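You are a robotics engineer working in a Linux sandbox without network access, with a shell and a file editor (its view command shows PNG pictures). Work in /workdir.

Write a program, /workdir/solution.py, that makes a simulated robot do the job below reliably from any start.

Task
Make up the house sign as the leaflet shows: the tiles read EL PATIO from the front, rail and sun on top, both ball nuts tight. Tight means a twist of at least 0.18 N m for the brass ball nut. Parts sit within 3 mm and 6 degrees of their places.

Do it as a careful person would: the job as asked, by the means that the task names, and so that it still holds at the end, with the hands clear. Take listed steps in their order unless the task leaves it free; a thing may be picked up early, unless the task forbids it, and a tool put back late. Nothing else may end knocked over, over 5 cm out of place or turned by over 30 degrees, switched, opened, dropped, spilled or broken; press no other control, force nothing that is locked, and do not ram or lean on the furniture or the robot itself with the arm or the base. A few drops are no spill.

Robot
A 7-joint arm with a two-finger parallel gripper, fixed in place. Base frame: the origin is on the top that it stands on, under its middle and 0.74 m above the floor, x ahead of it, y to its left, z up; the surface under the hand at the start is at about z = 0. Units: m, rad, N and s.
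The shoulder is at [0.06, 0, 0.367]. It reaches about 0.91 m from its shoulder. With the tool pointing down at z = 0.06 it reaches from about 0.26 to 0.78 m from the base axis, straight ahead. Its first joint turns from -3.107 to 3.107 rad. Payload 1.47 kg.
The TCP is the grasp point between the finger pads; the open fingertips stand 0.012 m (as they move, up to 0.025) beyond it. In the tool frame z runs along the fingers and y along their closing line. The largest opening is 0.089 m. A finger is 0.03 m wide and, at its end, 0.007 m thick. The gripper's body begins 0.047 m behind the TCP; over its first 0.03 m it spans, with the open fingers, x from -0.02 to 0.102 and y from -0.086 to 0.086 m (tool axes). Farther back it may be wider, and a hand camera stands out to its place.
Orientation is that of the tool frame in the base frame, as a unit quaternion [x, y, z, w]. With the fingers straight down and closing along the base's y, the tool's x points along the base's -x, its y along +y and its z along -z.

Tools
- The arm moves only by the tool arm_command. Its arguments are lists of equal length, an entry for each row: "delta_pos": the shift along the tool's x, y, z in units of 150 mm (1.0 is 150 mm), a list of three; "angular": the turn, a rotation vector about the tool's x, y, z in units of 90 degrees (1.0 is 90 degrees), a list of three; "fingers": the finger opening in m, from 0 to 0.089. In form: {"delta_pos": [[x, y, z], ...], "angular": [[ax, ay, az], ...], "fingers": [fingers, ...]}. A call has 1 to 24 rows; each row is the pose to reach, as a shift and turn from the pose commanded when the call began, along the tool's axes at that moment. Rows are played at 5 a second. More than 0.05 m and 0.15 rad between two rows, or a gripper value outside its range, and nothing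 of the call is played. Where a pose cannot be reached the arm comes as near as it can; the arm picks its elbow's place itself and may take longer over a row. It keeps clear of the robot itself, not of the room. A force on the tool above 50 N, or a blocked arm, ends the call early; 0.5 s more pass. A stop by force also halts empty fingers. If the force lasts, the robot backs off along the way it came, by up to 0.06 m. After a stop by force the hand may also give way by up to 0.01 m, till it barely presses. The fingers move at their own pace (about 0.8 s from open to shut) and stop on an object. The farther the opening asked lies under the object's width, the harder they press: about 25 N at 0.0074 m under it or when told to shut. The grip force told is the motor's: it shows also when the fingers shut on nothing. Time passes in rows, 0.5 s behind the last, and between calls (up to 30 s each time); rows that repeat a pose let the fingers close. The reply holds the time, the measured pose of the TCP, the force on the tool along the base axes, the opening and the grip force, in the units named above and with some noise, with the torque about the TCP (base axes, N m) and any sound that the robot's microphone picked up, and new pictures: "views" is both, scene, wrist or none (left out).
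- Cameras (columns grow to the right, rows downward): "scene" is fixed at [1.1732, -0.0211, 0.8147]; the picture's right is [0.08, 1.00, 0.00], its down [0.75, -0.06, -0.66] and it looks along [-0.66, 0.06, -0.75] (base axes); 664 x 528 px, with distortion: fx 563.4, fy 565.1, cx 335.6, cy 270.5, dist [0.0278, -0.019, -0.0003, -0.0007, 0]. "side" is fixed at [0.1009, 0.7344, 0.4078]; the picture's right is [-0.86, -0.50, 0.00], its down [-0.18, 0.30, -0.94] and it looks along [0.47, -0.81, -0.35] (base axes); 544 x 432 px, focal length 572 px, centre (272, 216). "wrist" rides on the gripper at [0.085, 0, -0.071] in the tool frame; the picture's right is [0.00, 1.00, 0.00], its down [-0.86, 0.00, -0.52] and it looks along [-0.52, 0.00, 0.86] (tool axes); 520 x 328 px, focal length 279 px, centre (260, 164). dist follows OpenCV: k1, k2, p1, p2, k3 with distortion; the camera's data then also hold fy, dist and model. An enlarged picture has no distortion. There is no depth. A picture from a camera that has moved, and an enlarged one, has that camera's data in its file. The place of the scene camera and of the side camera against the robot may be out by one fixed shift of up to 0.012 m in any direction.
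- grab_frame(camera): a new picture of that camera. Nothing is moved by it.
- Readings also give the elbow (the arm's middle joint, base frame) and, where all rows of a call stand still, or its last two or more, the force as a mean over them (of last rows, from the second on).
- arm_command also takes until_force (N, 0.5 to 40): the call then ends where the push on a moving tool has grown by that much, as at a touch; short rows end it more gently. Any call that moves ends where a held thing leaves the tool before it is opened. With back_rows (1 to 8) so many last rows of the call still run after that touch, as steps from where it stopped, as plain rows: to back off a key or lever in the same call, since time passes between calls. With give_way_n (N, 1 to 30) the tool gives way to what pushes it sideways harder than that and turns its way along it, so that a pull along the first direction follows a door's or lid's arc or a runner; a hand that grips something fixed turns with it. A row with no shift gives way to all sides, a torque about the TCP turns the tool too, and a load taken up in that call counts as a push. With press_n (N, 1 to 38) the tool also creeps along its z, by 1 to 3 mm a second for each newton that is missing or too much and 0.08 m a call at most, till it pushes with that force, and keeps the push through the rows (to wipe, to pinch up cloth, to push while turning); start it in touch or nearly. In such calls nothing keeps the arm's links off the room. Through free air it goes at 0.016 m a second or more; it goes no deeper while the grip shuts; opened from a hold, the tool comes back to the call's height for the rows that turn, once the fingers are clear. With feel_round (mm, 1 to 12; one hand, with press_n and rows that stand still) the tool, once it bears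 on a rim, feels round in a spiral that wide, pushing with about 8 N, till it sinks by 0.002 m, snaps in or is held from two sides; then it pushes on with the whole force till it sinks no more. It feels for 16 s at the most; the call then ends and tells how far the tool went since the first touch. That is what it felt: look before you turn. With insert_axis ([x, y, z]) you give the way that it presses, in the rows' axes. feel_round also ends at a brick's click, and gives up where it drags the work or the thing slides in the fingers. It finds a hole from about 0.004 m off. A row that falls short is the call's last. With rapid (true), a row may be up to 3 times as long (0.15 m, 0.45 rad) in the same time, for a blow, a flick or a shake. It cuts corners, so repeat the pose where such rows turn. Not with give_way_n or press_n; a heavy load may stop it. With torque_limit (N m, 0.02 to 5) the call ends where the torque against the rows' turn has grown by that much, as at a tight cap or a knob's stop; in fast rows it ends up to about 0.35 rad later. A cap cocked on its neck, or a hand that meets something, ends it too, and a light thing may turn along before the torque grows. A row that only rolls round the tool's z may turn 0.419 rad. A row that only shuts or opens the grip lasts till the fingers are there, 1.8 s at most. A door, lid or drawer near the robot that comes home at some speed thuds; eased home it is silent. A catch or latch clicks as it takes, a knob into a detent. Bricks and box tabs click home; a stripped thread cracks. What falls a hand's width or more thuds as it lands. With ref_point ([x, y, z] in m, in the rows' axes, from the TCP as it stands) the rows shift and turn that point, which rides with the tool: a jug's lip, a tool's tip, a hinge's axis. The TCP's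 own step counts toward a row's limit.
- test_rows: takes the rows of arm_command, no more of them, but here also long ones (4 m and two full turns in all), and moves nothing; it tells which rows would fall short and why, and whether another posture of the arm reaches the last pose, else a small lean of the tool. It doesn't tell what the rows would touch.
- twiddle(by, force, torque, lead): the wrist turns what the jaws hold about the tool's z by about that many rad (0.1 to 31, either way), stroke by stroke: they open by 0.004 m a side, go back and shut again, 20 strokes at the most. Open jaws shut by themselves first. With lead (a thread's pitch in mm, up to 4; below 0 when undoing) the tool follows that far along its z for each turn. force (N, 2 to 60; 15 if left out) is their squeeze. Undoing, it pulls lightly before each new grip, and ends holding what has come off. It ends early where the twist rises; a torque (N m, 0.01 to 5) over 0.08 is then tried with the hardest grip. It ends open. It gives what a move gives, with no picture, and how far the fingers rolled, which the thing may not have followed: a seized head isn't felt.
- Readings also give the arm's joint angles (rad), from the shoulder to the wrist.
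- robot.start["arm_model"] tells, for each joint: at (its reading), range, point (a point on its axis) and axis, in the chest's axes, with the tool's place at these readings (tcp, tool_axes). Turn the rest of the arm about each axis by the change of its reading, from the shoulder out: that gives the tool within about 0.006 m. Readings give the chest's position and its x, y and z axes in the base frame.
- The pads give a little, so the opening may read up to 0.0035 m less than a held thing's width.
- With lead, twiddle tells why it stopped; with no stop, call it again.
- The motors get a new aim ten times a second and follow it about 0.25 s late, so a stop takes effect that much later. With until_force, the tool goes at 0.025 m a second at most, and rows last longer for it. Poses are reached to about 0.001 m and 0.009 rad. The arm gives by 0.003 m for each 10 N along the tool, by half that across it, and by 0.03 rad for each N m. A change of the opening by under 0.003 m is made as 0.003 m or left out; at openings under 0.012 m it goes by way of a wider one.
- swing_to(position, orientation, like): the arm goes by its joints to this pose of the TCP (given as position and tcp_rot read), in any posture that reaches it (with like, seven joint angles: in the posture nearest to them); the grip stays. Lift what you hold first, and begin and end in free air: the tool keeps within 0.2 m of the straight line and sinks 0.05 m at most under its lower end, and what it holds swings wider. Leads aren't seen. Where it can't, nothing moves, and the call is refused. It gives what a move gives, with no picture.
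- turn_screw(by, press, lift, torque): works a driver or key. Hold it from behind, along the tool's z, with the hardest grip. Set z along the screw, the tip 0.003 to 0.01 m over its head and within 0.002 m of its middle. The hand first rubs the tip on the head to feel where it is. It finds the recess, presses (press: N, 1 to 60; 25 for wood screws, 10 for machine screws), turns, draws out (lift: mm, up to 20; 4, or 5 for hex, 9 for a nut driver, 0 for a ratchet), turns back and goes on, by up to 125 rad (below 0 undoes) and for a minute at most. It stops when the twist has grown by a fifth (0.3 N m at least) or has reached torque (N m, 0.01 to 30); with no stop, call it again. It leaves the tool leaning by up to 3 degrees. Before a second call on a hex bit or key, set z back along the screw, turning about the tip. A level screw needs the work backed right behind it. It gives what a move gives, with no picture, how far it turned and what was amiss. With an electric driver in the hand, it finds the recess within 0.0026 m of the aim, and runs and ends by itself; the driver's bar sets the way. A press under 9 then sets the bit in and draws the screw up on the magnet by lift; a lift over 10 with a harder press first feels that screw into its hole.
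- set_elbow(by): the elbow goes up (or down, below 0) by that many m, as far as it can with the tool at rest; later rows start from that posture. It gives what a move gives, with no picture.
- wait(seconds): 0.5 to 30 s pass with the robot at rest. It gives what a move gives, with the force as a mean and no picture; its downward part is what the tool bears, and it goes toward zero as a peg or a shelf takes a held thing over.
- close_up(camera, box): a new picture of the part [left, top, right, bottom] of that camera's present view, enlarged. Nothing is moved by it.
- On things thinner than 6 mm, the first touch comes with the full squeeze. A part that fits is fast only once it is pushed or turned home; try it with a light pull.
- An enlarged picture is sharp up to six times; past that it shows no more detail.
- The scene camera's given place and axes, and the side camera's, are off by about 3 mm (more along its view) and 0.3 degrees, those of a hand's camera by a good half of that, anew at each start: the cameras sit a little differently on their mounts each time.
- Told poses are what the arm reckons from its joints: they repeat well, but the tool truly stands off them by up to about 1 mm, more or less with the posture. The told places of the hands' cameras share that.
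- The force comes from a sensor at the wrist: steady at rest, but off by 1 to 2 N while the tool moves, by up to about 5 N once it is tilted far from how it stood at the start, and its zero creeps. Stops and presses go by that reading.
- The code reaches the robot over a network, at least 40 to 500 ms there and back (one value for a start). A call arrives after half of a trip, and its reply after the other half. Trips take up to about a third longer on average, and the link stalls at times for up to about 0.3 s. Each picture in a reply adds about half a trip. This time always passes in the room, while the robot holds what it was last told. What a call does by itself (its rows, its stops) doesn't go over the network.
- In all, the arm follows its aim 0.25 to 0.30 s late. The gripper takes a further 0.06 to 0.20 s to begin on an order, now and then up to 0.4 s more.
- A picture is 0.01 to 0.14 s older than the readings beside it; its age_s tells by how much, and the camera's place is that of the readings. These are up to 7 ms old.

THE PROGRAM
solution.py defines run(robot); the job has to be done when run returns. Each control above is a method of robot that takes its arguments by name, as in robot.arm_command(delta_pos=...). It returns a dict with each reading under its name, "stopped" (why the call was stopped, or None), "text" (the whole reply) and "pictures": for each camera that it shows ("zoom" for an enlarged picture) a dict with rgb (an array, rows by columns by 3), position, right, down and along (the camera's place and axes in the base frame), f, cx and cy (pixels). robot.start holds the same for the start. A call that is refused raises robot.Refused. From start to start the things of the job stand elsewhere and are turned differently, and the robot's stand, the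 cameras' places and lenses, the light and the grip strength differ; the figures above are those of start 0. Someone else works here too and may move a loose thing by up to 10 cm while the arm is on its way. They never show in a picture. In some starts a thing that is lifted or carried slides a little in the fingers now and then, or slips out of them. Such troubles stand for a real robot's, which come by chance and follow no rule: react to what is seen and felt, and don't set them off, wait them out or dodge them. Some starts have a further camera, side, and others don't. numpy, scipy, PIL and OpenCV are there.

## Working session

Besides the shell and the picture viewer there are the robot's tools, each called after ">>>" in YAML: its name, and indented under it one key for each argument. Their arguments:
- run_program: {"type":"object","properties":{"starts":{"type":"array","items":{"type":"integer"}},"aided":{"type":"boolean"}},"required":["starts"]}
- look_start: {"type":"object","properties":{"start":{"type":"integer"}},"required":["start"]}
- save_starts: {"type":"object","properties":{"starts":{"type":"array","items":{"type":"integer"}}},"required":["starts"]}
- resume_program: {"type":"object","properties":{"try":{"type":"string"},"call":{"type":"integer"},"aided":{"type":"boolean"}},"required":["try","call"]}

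Start 0 reads:
t: 0.0
position: [0.3883, 0.2516, 0.3648]
tcp_rot: [0.0, 1.0, -0.001, 0.0]
force: [0.0, 0.0, 0.0]
ft_torque: [0.0, 0.0, 0.0]
opening: 0.0888
grip_force: 0.0
joint angles: [0.691, -0.209, -0.033, 2.154, -0.009, 1.197, -2.48]
elbow: [0.0539, -0.007, 0.6649]
chest position: [-0.0001, -0.0, 0.3671]
chest axes: [[1.0, 0.0, 0.0], [0.0, 1.0, 0.0], [0.0, 0.0, 1.0]]
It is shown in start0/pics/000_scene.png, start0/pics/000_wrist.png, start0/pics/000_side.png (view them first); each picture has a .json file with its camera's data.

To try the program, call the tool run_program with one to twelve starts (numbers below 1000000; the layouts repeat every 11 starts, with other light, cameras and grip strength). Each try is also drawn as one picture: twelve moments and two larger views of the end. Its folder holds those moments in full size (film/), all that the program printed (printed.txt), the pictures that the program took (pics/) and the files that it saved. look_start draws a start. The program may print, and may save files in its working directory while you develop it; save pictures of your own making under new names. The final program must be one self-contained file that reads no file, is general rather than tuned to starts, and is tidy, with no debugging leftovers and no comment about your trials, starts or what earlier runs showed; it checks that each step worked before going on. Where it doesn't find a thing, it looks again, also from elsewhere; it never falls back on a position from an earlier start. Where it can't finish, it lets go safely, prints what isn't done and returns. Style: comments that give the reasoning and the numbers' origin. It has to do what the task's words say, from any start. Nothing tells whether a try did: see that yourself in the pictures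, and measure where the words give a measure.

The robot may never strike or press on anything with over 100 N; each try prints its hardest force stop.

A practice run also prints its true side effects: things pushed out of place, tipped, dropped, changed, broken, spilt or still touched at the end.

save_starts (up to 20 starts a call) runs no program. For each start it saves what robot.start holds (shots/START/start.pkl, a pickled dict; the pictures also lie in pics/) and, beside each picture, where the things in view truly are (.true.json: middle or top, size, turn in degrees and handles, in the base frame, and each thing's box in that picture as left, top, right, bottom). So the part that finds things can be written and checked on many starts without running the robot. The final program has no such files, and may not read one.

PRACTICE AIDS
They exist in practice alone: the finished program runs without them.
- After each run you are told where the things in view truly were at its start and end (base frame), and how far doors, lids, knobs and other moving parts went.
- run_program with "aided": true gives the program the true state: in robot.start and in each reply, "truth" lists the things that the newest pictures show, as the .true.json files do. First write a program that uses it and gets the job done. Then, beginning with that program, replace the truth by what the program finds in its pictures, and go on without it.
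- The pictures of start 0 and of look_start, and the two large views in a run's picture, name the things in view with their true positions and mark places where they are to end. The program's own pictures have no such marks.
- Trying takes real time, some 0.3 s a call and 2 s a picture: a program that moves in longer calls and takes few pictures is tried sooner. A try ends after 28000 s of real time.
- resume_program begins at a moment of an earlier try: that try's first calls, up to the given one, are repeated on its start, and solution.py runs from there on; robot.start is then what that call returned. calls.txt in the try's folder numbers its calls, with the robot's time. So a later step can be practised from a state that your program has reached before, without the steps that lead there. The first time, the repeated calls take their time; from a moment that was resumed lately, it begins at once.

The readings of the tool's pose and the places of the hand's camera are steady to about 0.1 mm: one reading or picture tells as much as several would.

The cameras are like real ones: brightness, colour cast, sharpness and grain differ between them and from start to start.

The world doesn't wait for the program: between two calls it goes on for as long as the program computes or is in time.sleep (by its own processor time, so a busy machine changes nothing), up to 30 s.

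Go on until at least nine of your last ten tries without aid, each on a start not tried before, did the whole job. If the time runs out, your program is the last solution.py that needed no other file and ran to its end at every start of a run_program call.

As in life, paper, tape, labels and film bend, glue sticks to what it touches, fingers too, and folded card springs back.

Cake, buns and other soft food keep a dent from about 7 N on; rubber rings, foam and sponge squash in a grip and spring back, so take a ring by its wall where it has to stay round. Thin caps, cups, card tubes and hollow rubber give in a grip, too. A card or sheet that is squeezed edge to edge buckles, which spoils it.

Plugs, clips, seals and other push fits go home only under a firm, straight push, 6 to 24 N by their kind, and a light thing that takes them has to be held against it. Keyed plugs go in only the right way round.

```bash
cd /workdir; ls -laR . | head -50; cat start0/pics/*.json; nproc; free -g; python3 -V; python3 -c "import cv2, scipy, numpy; print(cv2.__version__, scipy.__version__, numpy.__version__)"
```

```text
.:
total 16
drwxr-xr-x  4 agent agent 4096 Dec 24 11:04 .
drwxr-xr-x 22 root  root  4096 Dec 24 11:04 ..
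drwxr-xr-x  2 agent agent 4096 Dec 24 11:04 pics
drwxr-xr-x  3 agent agent 4096 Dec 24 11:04 start0

./pics:
total 8
drwxr-xr-x 2 agent agent 4096 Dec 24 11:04 .
drwxr-xr-x 4 agent agent 4096 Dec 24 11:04 ..

./start0:
total 12
drwxr-xr-x 3 agent agent 4096 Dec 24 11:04 .
drwxr-xr-x 4 agent agent 4096 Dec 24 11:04 ..
drwxr-xr-x 2 agent agent 4096 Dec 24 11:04 pics

./start0/pics:
total 1184
drwxr-xr-x 2 agent agent   4096 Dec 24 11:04 .
drwxr-xr-x 3 agent agent   4096 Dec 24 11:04 ..
-rw-r--r-- 1 agent agent    274 Jan  1  1970 000_scene.json
-rw-r--r-- 1 agent agent 531522 Jan  1  1970 000_scene.png
-rw-r--r-- 1 agent agent    199 Jan  1  1970 000_side.json
-rw-r--r-- 1 agent agent 397708 Jan  1  1970 000_side.png
-rw-r--r-- 1 agent agent    193 Jan  1  1970 000_wrist.json
-rw-r--r-- 1 agent agent 254740 Jan  1  1970 000_wrist.png
{"position": [1.1732, -0.0211, 0.8147], "right": [0.0832, 0.9965, 0.0], "down": [0.7474, -0.0624, -0.6615], "along": [-0.6592, 0.055, -0.75], "f": 563.4, "cx": 335.6, "cy": 270.5, "fy": 565.1, "dist": [0.0278, -0.019, -0.0003, -0.0007, 0], "model": "radial", "age_s": 0.112}{"position": [0.1009, 0.7344, 0.4078], "right": [-0.8635, -0.5043, 0.0], "down": [-0.1754, 0.3003, -0.9376], "along": [0.4728, -0.8096, -0.3478], "f": 571.9, "cx": 272.0, "cy": 216.0, "age_s": 0.088}{"position": [0.3036, 0.2517, 0.435], "right": [0.0004, 1.0, -0.0004], "down": [0.8551, -0.0, 0.5185], "along": [0.5185, -0.0006, -0.8551], "f": 279.2, "cx": 260.0, "cy": 164.0, "age_s": 0.044}2
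               total        used        free      shared  buff/cache   available
Mem:               3           0           3           0           0           3
Swap:              0           0           0
Python 3.13.15
4.12.0 1.16.1 2.3.5
```

View /workdir/start0/pics/000_scene.png

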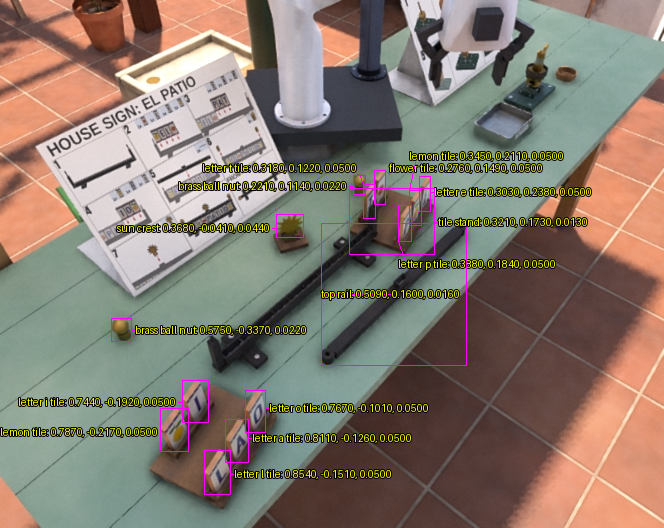

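View /workdir/start0/pics/000_wrist.png

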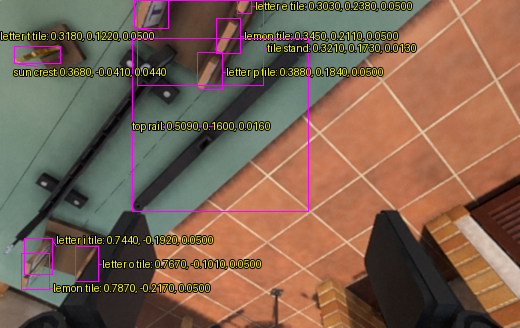

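View /workdir/start0/pics/000_side.png

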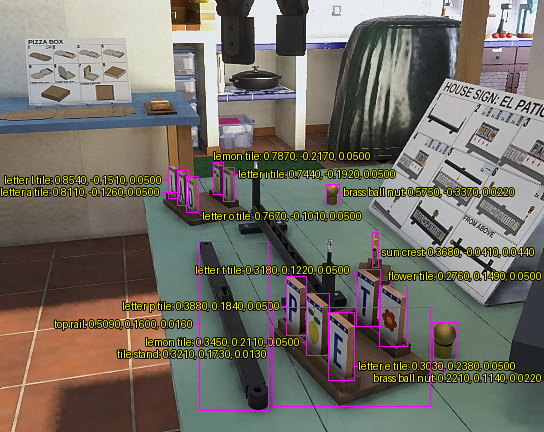

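>>> save_starts:
  starts: [0,1,2,3,4,5,6,7,8,9,10]

```text
shots/0: start.pkl, pics/000_scene.true.json, pics/000_wrist.true.json, pics/000_side.true.json
shots/1: start.pkl, pics/000_scene.true.json, pics/000_wrist.true.json, pics/000_side.true.json
shots/2: start.pkl, pics/000_scene.true.json, pics/000_wrist.true.json, pics/000_side.true.json
shots/3: start.pkl, pics/000_scene.true.json, pics/000_wrist.true.json, pics/000_side.true.json
shots/4: start.pkl, pics/000_scene.true.json, pics/000_wrist.true.json, pics/000_side.true.json
shots/5: start.pkl, pics/000_scene.true.json, pics/000_wrist.true.json, pics/000_side.true.json
shots/6: start.pkl, pics/000_scene.true.json, pics/000_wrist.true.json, pics/000_side.true.json
shots/7: start.pkl, pics/000_scene.true.json, pics/000_wrist.true.json, pics/000_side.true.json
shots/8: start.pkl, pics/000_scene.true.json, pics/000_wrist.true.json, pics/000_side.true.json
shots/9: start.pkl, pics/000_scene.true.json, pics/000_wrist.true.json, pics/000_side.true.json
shots/10: start.pkl, pics/000_scene.true.json, pics/000_wrist.true.json, pics/000_side.true.json
```

```bash
cd /workdir; cat > solution.py <<'EOF'
import numpy as np, pickle
from PIL import Image
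def run(robot):
    s = robot.start
    print({k:v for k,v in s.items() if k not in ('pictures',)})
    boxes = [[30,45,290,305],[35,70,165,200],[120,60,250,190],[150,60,280,190],[60,150,190,280],[130,130,280,280],[190,210,390,380],[140,370,280,510],[330,160,470,270],[260,200,320,260],[100,305,145,350],[310,220,480,375]]
    for i,b in enumerate(boxes):
        r = robot.close_up(camera='scene', box=b)
        print(r['text'], {k:(v if k!='rgb' else v.shape) for k,v in r['pictures']['zoom'].items()})
EOF
```

```text
(no output)
```

>>> run_program:
  starts: [0]
  aided: true

```text
start 0: the program ran to its end; ended at 2 s after 12 calls; force stops 0; side effects: none; picture: runs/002_start0/film.png
truly, at the start (base frame, m): lemon tile middle [0.787, -0.217, 0.05], turned 150.0 degrees; letter e tile middle [0.303, 0.238, 0.05], turned 147.0 degrees; letter l tile middle [0.854, -0.151, 0.05], turned 150.0 degrees; flower tile middle [0.276, 0.149, 0.05], turned 147.0 degrees; letter p tile middle [0.388, 0.184, 0.05], turned 147.0 degrees; letter a tile middle [0.811, -0.126, 0.05], turned 150.0 degrees; letter t tile middle [0.318, 0.122, 0.05], turned 147.0 degrees; letter i tile middle [0.744, -0.192, 0.05], turned 150.0 degrees; letter o tile middle [0.767, -0.101, 0.05], turned 150.0 degrees; lemon tile middle [0.345, 0.211, 0.05], turned 147.0 degrees; top rail middle [0.509, 0.16, 0.016], turned 134.0 degrees; sun crest middle [0.368, -0.041, 0.044], turned 107.0 degrees; brass ball nut middle [0.575, -0.337, 0.022], turned 173.0 degrees; brass ball nut middle [0.221, 0.114, 0.022], turned 166.0 degrees; tile stand middle [0.321, 0.173, 0.013], turned 147.0 degrees
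truly, at the end (base frame, m): lemon tile middle [0.787, -0.217, 0.05], turned 150.0 degrees; letter e tile middle [0.303, 0.238, 0.05], turned 147.0 degrees; letter l tile middle [0.854, -0.151, 0.05], turned 150.0 degrees; flower tile middle [0.276, 0.149, 0.05], turned 147.0 degrees; letter p tile middle [0.388, 0.184, 0.05], turned 147.0 degrees; letter a tile middle [0.811, -0.126, 0.05], turned 150.0 degrees; letter t tile middle [0.318, 0.122, 0.05], turned 147.0 degrees; letter i tile middle [0.744, -0.192, 0.05], turned 150.0 degrees; letter o tile middle [0.767, -0.101, 0.05], turned 150.0 degrees; lemon tile middle [0.345, 0.211, 0.05], turned 147.0 degrees; top rail middle [0.509, 0.16, 0.016], turned 134.0 degrees; sun crest middle [0.368, -0.041, 0.044], turned 107.0 degrees; brass ball nut middle [0.575, -0.337, 0.022], turned 173.0 degrees; brass ball nut middle [0.221, 0.114, 0.022], turned 166.0 degrees; tile stand middle [0.321, 0.173, 0.013], turned 147.0 degrees
': 2285.6, 'cx': 819.2, 'cy': 847.9, 'age_s': 0.069, 'rgb': (524, 664, 3)}
4.05 times; it has an f, cx and cy of its own {'position': array([ 1.1732, -0.0211,  0.8147]), 'right': array([0.0832, 0.9965, 0.    ]), 'down': array([ 0.7474, -0.0624, -0.6615]), 'along': array([-0.6592,  0.055 , -0.75  ]), 'f': 2282.7, 'cx': 1180.4, 'cy': 485.1, 'age_s': 0.07, 'rgb': (524, 664, 3)}
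3.51 times; it has an f, cx and cy of its own {'position': array([ 1.1732, -0.0211,  0.8147]), 'right': array([0.0832, 0.9965, 0.    ]), 'down': array([ 0.7474, -0.0624, -0.6615]), 'along': array([-0.6592,  0.055 , -0.75  ]), 'f': 1976.6, 'cx': 788.2, 'cy': 490.2, 'age_s': 0.07, 'rgb': (524, 664, 3)}
3.09 times; it has an f, cx and cy of its own {'position': array([ 1.1732, -0.0211,  0.8147]), 'right': array([0.0832, 0.9965, 0.    ]), 'down': array([ 0.7474, -0.0624, -0.6615]), 'along': array([-0.6592,  0.055 , -0.75  ]), 'f': 1742.0, 'cx': 472.4, 'cy': 186.3, 'age_s': 0.06, 'rgb': (524, 664, 3)}
3.77 times; it has an f, cx and cy of its own {'position': array([ 1.1732, -0.0211,  0.8147]), 'right': array([0.0832, 0.9965, 0.    ]), 'down': array([ 0.7474, -0.0624, -0.6615]), 'along': array([-0.6592,  0.055 , -0.75  ]), 'f': 2123.0, 'cx': 803.0, 'cy': -372.5, 'age_s': 0.061, 'rgb': (524, 664, 3)}
4.75 times; it has an f, cx and cy of its own {'position': array([ 1.1732, -0.0211,  0.8147]), 'right': array([0.0832, 0.9965, 0.    ]), 'down': array([ 0.7474, -0.0624, -0.6615]), 'along': array([-0.6592,  0.055 , -0.75  ]), 'f': 2675.2, 'cx': 26.5, 'cy': 524.1, 'age_s': 0.061, 'rgb': (524, 664, 3)}
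8.76 times; it has an f, cx and cy of its own {'position': array([ 1.1732, -0.0211,  0.8147]), 'right': array([0.0832, 0.9965, 0.    ]), 'down': array([ 0.7474, -0.0624, -0.6615]), 'along': array([-0.6592,  0.055 , -0.75  ]), 'f': 4933.2, 'cx': 730.7, 'cy': 615.1, 'age_s': 0.051, 'rgb': (524, 664, 3)}
11.71 times; it has an f, cx and cy of its own {'position': array([ 1.1732, -0.0211,  0.8147]), 'right': array([0.0832, 0.9965, 0.    ]), 'down': array([ 0.7474, -0.0624, -0.6615]), 'along': array([-0.6592,  0.055 , -0.75  ]), 'f': 6595.9, 'cx': 2815.1, 'cy': -401.2, 'age_s': 0.051, 'rgb': (524, 664, 3)}
3.39 times; it has an f, cx and cy of its own {'position': array([ 1.1732, -0.0211,  0.8147]), 'right': array([0.0832, 0.9965, 0.    ]), 'down': array([ 0.7474, -0.0624, -0.6615]), 'along': array([-0.6592,  0.055 , -0.75  ]), 'f': 1910.1, 'cx': 130.9, 'cy': 170.5, 'age_s': 0.108, 'rgb': (524, 664, 3)}
```

```bash
cd /workdir; ls -R runs | head -80; head -c 9000 runs/002_start0/printed.txt; echo; cat shots/0/pics/000_scene.true.json
```

```text
runs:
002_start0

runs/002_start0:
calls.txt
film
film.png
pics
printed.txt
solution.py

runs/002_start0/film:
00_0s.png
01_0s.png
02_0s.png
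03_0s.png
04_0s.png
05_0s.png
06_2s.png
07_2s.png
08_2s.png
09_2s.png
10_2s.png
11_2s.png

runs/002_start0/pics:
000_scene.json
000_scene.png
000_side.json
000_side.png
000_wrist.json
000_wrist.png
001_zoom.json
001_zoom.png
002_zoom.json
002_zoom.png
003_zoom.json
003_zoom.png
004_zoom.json
004_zoom.png
005_zoom.json
005_zoom.png
006_zoom.json
006_zoom.png
007_zoom.json
007_zoom.png
008_zoom.json
008_zoom.png
009_zoom.json
009_zoom.png
010_zoom.json
010_zoom.png
011_zoom.json
011_zoom.png
012_zoom.json
012_zoom.png
{'stopped': None, 'text': 't: 0.0\nposition: [0.3883, 0.2516, 0.3648]\ntcp_rot: [0.0, 1.0, -0.001, 0.0]\nforce: [0.0, 0.0, 0.0]\nft_torque: [0.0, 0.0, 0.0]\nopening: 0.0888\ngrip_force: 0.0\njoint angles: [0.691, -0.209, -0.033, 2.154, -0.009, 1.197, -2.48]\nelbow: [0.0539, -0.007, 0.6649]\nchest position: [-0.0001, -0.0, 0.3671]\nchest axes: [[1.0, 0.0, 0.0], [0.0, 1.0, 0.0], [0.0, 0.0, 1.0]]', 't': 0.0, 'position': [0.3883, 0.2516, 0.3648], 'tcp_rot': [0.0, 1.0, -0.001, 0.0], 'force': [0.0, 0.0, 0.0], 'ft_torque': [0.0, 0.0, 0.0], 'opening': 0.0888, 'grip_force': 0.0, 'joint angles': [0.691, -0.209, -0.033, 2.154, -0.009, 1.197, -2.48], 'elbow': [0.0539, -0.007, 0.6649], 'chest position': [-0.0001, -0.0, 0.3671], 'chest axes': [[1.0, 0.0, 0.0], [0.0, 1.0, 0.0], [0.0, 0.0, 1.0]], 'truth': [{'name': 'lemon tile', 'centre': [0.787, -0.217, 0.05], 'size': [0.035, 0.008, 0.075], 'yaw': 150.0, 'tilt': 0, 'foot_top_z': [0.012, 0.087]}, {'name': 'letter e tile', 'centre': [0.303, 0.238, 0.05], 'size': [0.035, 0.008, 0.075], 'yaw': 147.0, 'tilt': 0, 'foot_top_z': [0.012, 0.087]}, {'name': 'letter l tile', 'centre': [0.854, -0.151, 0.05], 'size': [0.035, 0.008, 0.075], 'yaw': 150.0, 'tilt': 0, 'foot_top_z': [0.012, 0.087]}, {'name': 'flower tile', 'centre': [0.276, 0.149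, 0.05], 'size': [0.035, 0.008, 0.075], 'yaw': 147.0, 'tilt': 0, 'foot_top_z': [0.012, 0.087]}, {'name': 'letter p tile', 'centre': [0.388, 0.184, 0.05], 'size': [0.035, 0.008, 0.075], 'yaw': 147.0, 'tilt': 0, 'foot_top_z': [0.012, 0.087]}, {'name': 'letter a tile', 'centre': [0.811, -0.126, 0.05], 'size': [0.035, 0.008, 0.075], 'yaw': 150.0, 'tilt': 0, 'foot_top_z': [0.012, 0.087]}, {'name': 'letter t tile', 'centre': [0.318, 0.122, 0.05], 'size': [0.035, 0.008, 0.075], 'yaw': 147.0, 'tilt': 0, 'foot_top_z': [0.012, 0.087]}, {'name': 'letter i tile', 'centre': [0.744, -0.192, 0.05], 'size': [0.035, 0.008, 0.075], 'yaw': 150.0, 'tilt': 0, 'foot_top_z': [0.012, 0.087]}, {'name': 'letter o tile', 'centre': [0.767, -0.101, 0.05], 'size': [0.035, 0.008, 0.075], 'yaw': 150.0, 'tilt': 0, 'foot_top_z': [0.012, 0.087]}, {'name': 'lemon tile', 'centre': [0.345, 0.211, 0.05], 'size': [0.035, 0.008, 0.075], 'yaw': 147.0, 'tilt': 0, 'foot_top_z': [0.012, 0.087]}, {'name': 'top rail', 'centre': [0.509, 0.16, 0.016], 'size': [0.43, 0.022, 0.032], 'yaw': 134.0, 'tilt': 0, 'foot_top_z': [0.0, 0.032]}, {'name': 'sun crest', 'centre': [0.368, -0.041, 0.044], 'size': [0.054, 0.006, 0.063], 'yaw': 107.0, 'tilt': 0, 'foot_top_z': [0.012, 0.075]}, {'name': 'brass ball nut', 'centre': [0.575, -0.337, 0.022], 'size': [0.028, 0.028, 0.043], 'yaw': 173.0, 'tilt': 0, 'foot_top_z': [0.0, 0.043]}, {'name': 'brass ball nut', 'centre': [0.221, 0.114, 0.022], 'size': [0.028, 0.028, 0.043], 'yaw': 166.0, 'tilt': 0, 'foot_top_z': [0.0, 0.043]}, {'name': 'tile stand', 'centre': [0.321, 0.173, 0.013], 'size': [0.156, 0.126, 0.026], 'yaw': 147.0, 'tilt': 0, 'foot_top_z': [0.0, 0.026]}], 'arm_model': {'at': [0.69063, -0.20926, -0.03316, 2.15391, -0.00855, 1.19747, -2.47994], 'range': [[-3.05433, 3.05433], [-2.02458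, 2.05949], [-3.05433, 3.05433], [-0.05236, 3.15905], [-3.05433, 3.05433], [-1.65806, 3.10669], [-3.05433, 3.05433]], 'point': [[0.06, 0.0, 0.0], [0.06, 0.0, 0.0], [0.0131, -0.0388, 0.2866], [0.0538, -0.0074, 0.2975], [0.3282, 0.2052, 0.2446], [0.3282, 0.2052, 0.2446], [0.3882, 0.2518, 0.1475]], 'axis': [[0.0, 0.0, 1.0], [-0.637, 0.7709, 0.0], [-0.1601, -0.1323, 0.9782], [-0.6116, 0.7911, 0.0069], [0.7349, 0.5714, -0.3653], [-0.6141, 0.7892, -0.0011], [0.0001, -0.0013, -1.0]], 'slides': [False, False, False, False, False, False, False], 'tcp': [0.3882, 0.2516, -0.0023], 'tool_axes': [[-1.0, 0.0004, -0.0001], [0.0003, 1.0, -0.0013], [0.0001, -0.0013, -1.0]]}}
2.03 times; it has an f, cx and cy of its own {'position': array([ 1.1732, -0.0211,  0.8147]), 'right': array([0.0832, 0.9965, 0.    ]), 'down': array([ 0.7474, -0.0624, -0.6615]), 'along': array([-0.6592,  0.055 , -0.75  ]), 'f': 1142.0, 'cx': 685.2, 'cy': 453.7, 'age_s': 0.069, 'rgb': (524, 664, 3)}
4.06 times; it has an f, cx and cy of its own {'position': array([ 1.1732, -0.0211,  0.8147]), 'right': array([0.0832, 0.9965, 0.    ]), 'down': array([ 0.7474, -0.0624, -0.6615]), 'along': array([-0.6592,  0.055 , -0.75  ]), 'f': 2287.0, 'cx': 1281.5, 'cy': 806.6, 'age_s': 0.069, 'rgb': (524, 664, 3)}
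4.06 times; it has an f, cx and cy of its own {'position': array([ 1.1732, -0.0211,  0.8147]), 'right': array([0.0832, 0.9965, 0.    ]), 'down': array([ 0.7474, -0.0624, -0.6615]), 'along': array([-0.6592,  0.055 , -0.75  ]), 'f': 2285.6, 'cx': 939.8, 'cy': 847.5, 'age_s': 0.079, 'rgb': (524, 664, 3)}
4.06 times; it has an f, cx and cy of its own {'position': array([ 1.1732, -0.0211,  0.8147]), 'right': array([0.0832, 0.9965, 0.    ]), 'down': array([ 0.7474, -0.0624, -0.6615]), 'along': array([-0.6592,  0.055 , -0.75  ]), 'f': 2285.6, 'cx': 819.2, 'cy': 847.9, 'age_s': 0.069, 'rgb': (524, 664, 3)}
4.05 times; it has an f, cx and cy of its own {'position': array([ 1.1732, -0.0211,  0.8147]), 'right': array([0.0832, 0.9965, 0.    ]), 'down': array([ 0.7474, -0.0624, -0.6615]), 'along': array([-0.6592,  0.055 , -0.75  ]), 'f': 2282.7, 'cx': 1180.4, 'cy': 485.1, 'age_s': 0.07, 'rgb': (524, 664, 3)}
3.51 times; it has an f, cx and cy of its own {'position': array([ 1.1732, -0.0211,  0.8147]), 'right': array([0.0832, 0.9965, 0.    ]), 'down': array([ 0.7474, -0.0624, -0.6615]), 'along': array([-0.6592,  0.055 , -0.75  ]), 'f': 1976.6, 'cx': 788.2, 'cy': 490.2, 'age_s': 0.07, 'rgb': (524, 664, 3)}
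3.09 times; it has an f, cx and cy of its own {'position': array([ 1.1732, -0.0211,  0.8147]), 'right': array([0.0832, 0.9965, 0.    ]), 'down': array([ 0.7474, -0.0624, -0.6615]), 'along': array([-0.6592,  0.055 , -0.75  ]), 'f': 1742.0, 'cx': 472.4, 'cy': 186.3, 'age_s': 0.06, 'rgb': (524, 664, 3)}
3.77 times; it has an f, cx and cy of its own {'position': array([ 1.1732, -0.0211,  0.8147]), 'right': array([0.0832, 0.9965, 0.    ]), 'down': array([ 0.7474, -0.0624, -0.6615]), 'along': array([-0.6592,  0.055 , -0.75  ]), 'f': 2123.0, 'cx': 803.0, 'cy': -372.5, 'age_s': 0.061, 'rgb': (524, 664, 3)}
4.75 times; it has an f, cx and cy of its own {'position': array([ 1.1732, -0.0211,  0.8147]), 'right': array([0.0832, 0.9965, 0.    ]), 'down': array([ 0.7474, -0.0624, -0.6615]), 'along': array([-0.6592,  0.055 , -0.75  ]), 'f': 2675.2, 'cx': 26.5, 'cy': 524.1, 'age_s': 0.061, 'rgb': (524, 664, 3)}
8.76 times; it has an f, cx and cy of its own {'position': array([ 1.1732, -0.0211,  0.8147]), 'right': array([0.0832, 0.9965, 0.    ]), 'down': array([ 0.7474, -0.0624, -0.6615]), 'along': array([-0.6592,  0.055 , -0.75  ]), 'f': 4933.2, 'cx': 730.7, 'cy': 615.1, 'age_s': 0.051, 'rgb': (524, 664, 3)}
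11.71 times; it has an f, cx and cy of its own {'position': array([ 1.1732, -0.0211,  0.8147]), 'right': array([0.0832, 0.9965, 0.    ]), 'down': array([ 0.7474, -0.0624, -0.6615]), 'along': array([-0.6592,  0.055 , -0.75  ]), 'f': 6595.9, 'cx': 2815.1, 'cy': -401.2, 'age_s': 0.051, 'rgb': (524, 664, 3)}
3.39 times; it has an f, cx and cy of its own {'position': array([ 1.1732, -0.0211,  0.8147]), 'right': array([0.0832, 0.9965, 0.    ]), 'down': array([ 0.7474, -0.0624, -0.6615]), 'along': array([-0.6592,  0.055 , -0.75  ]), 'f': 1910.1, 'cx': 130.9, 'cy': 170.5, 'age_s': 0.108, 'rgb': (524, 664, 3)}

{"time_s": 0.0, "things": [{"name": "lemon tile", "centre": [0.787, -0.217, 0.05], "size": [0.035, 0.008, 0.075], "yaw": 150.0, "tilt": 0, "foot_top_z": [0.012, 0.087], "box": [160, 408, 188, 451]}, {"name": "letter e tile", "centre": [0.303, 0.238, 0.05], "size": [0.035, 0.008, 0.075], "yaw": 147.0, "tilt": 0, "foot_top_z": [0.012, 0.087], "box": [419, 176, 430, 211]}, {"name": "letter l tile", "centre": [0.854, -0.151, 0.05], "size": [0.035, 0.008, 0.075], "yaw": 150.0, "tilt": 0, "foot_top_z": [0.012, 0.087], "box": [204, 450, 230, 494]}, {"name": "flower tile", "centre": [0.276, 0.149, 0.05], "size": [0.035, 0.008, 0.075], "yaw": 147.0, "tilt": 0, "foot_top_z": [0.012, 0.087], "box": [374, 170, 385, 204]}, {"name": "letter p tile", "centre": [0.388, 0.184, 0.05], "size": [0.035, 0.008, 0.075], "yaw": 147.0, "tilt": 0, "foot_top_z": [0.012, 0.087], "box": [398, 205, 411, 241]}, {"name": "letter a tile", "centre": [0.811, -0.126, 0.05], "size": [0.035, 0.008, 0.075], "yaw": 150.0, "tilt": 0, "foot_top_z": [0.012, 0.087], "box": [225, 419, 248, 462]}, {"name": "letter t tile", "centre": [0.318, 0.122, 0.05], "size": [0.035, 0.008, 0.075], "yaw": 147.0, "tilt": 0, "foot_top_z":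 [0.012, 0.087], "box": [363, 184, 375, 218]}, {"name": "letter i tile", "centre": [0.744, -0.192, 0.05], "size": [0.035, 0.008, 0.075], "yaw": 150.0, "tilt": 0, "foot_top_z": [0.012, 0.087], "box": [182, 380, 208, 422]}, {"name": "letter o tile", "centre": [0.767, -0.101, 0.05], "size": [0.035, 0.008, 0.075], "yaw": 150.0, "tilt": 0, "foot_top_z": [0.012, 0.087], "box": [245, 390, 265, 432]}, {"name": "lemon tile", "centre": [0.345, 0.211, 0.05], "size": [0.035, 0.008, 0.075], "yaw": 147.0, "tilt": 0, "foot_top_z": [0.012, 0.087], "box": [409, 190, 421, 225]}, {"name": "top rail", "centre": [0.509, 0.16, 0.016], "size": [0.43, 0.022, 0.032], "yaw": 134.0, "tilt": 0, "foot_top_z": [0.0, 0.032], "box": [321, 223, 466, 365]}, {"name": "sun crest", "centre": [0.368, -0.041, 0.044], "size": [0.054, 0.006, 0.063], "yaw": 107.0, "tilt": 0, "foot_top_z": [0.012, 0.075], "box": [276, 214, 303, 237]}, {"name": "brass ball nut", "centre": [0.575, -0.337, 0.022], "size": [0.028, 0.028, 0.043], "yaw": 173.0, "tilt": 0, "foot_top_z": [0.0, 0.043], "box": [111, 318, 131, 341]}, {"name": "brass ball nut", "centre": [0.221, 0.114, 0.022], "size": [0.028, 0.028, 0.043], "yaw": 166.0, "tilt": 0, "foot_top_z": [0.0, 0.043], "box": [353, 175, 365, 194]}, {"name": "tile stand", "centre": [0.321, 0.173, 0.013], "size": [0.156, 0.126, 0.026], "yaw": 147.0, "tilt": 0, "foot_top_z": [0.0, 0.026], "box": [349, 188, 434, 254]}]}
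```

View /workdir/runs/002_start0/pics/001_zoom.png

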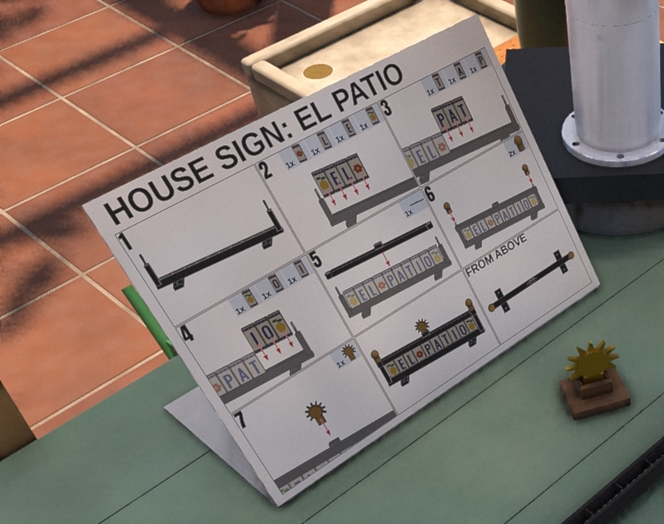

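```bash
cd /workdir; cat > mont.py <<'EOF'
import sys
from PIL import Image
def mont(paths, out, cols=2, scale=1.0):
    ims=[Image.open(p).convert('RGB') for p in paths]
    ims=[i.resize((int(i.width*scale),int(i.height*scale)),Image.LANCZOS) for i in ims]
    w=max(i.width for i in ims);h=max(i.height for i in ims)
    rows=(len(ims)+cols-1)//cols
    M=Image.new('RGB',(w*cols,h*rows))
    for k,i in enumerate(ims): M.paste(i,((k%cols)*w,(k//cols)*h))
    M.save(out)
if __name__=='__main__':
    mont(sys.argv[4:],sys.argv[1],int(sys.argv[2]),float(sys.argv[3]))
EOF
P=runs/002_start0/pics; python3 mont.py pics/m1.png 2 1 $P/003_zoom.png $P/004_zoom.png $P/005_zoom.png $P/006_zoom.png;  python3 mont.py pics/m2.png 3 0.9 $P/007_zoom.png $P/008_zoom.png $P/009_zoom.png $P/010_zoom.png $P/011_zoom.png $P/012_zoom.png
```

```text
(no output)
```

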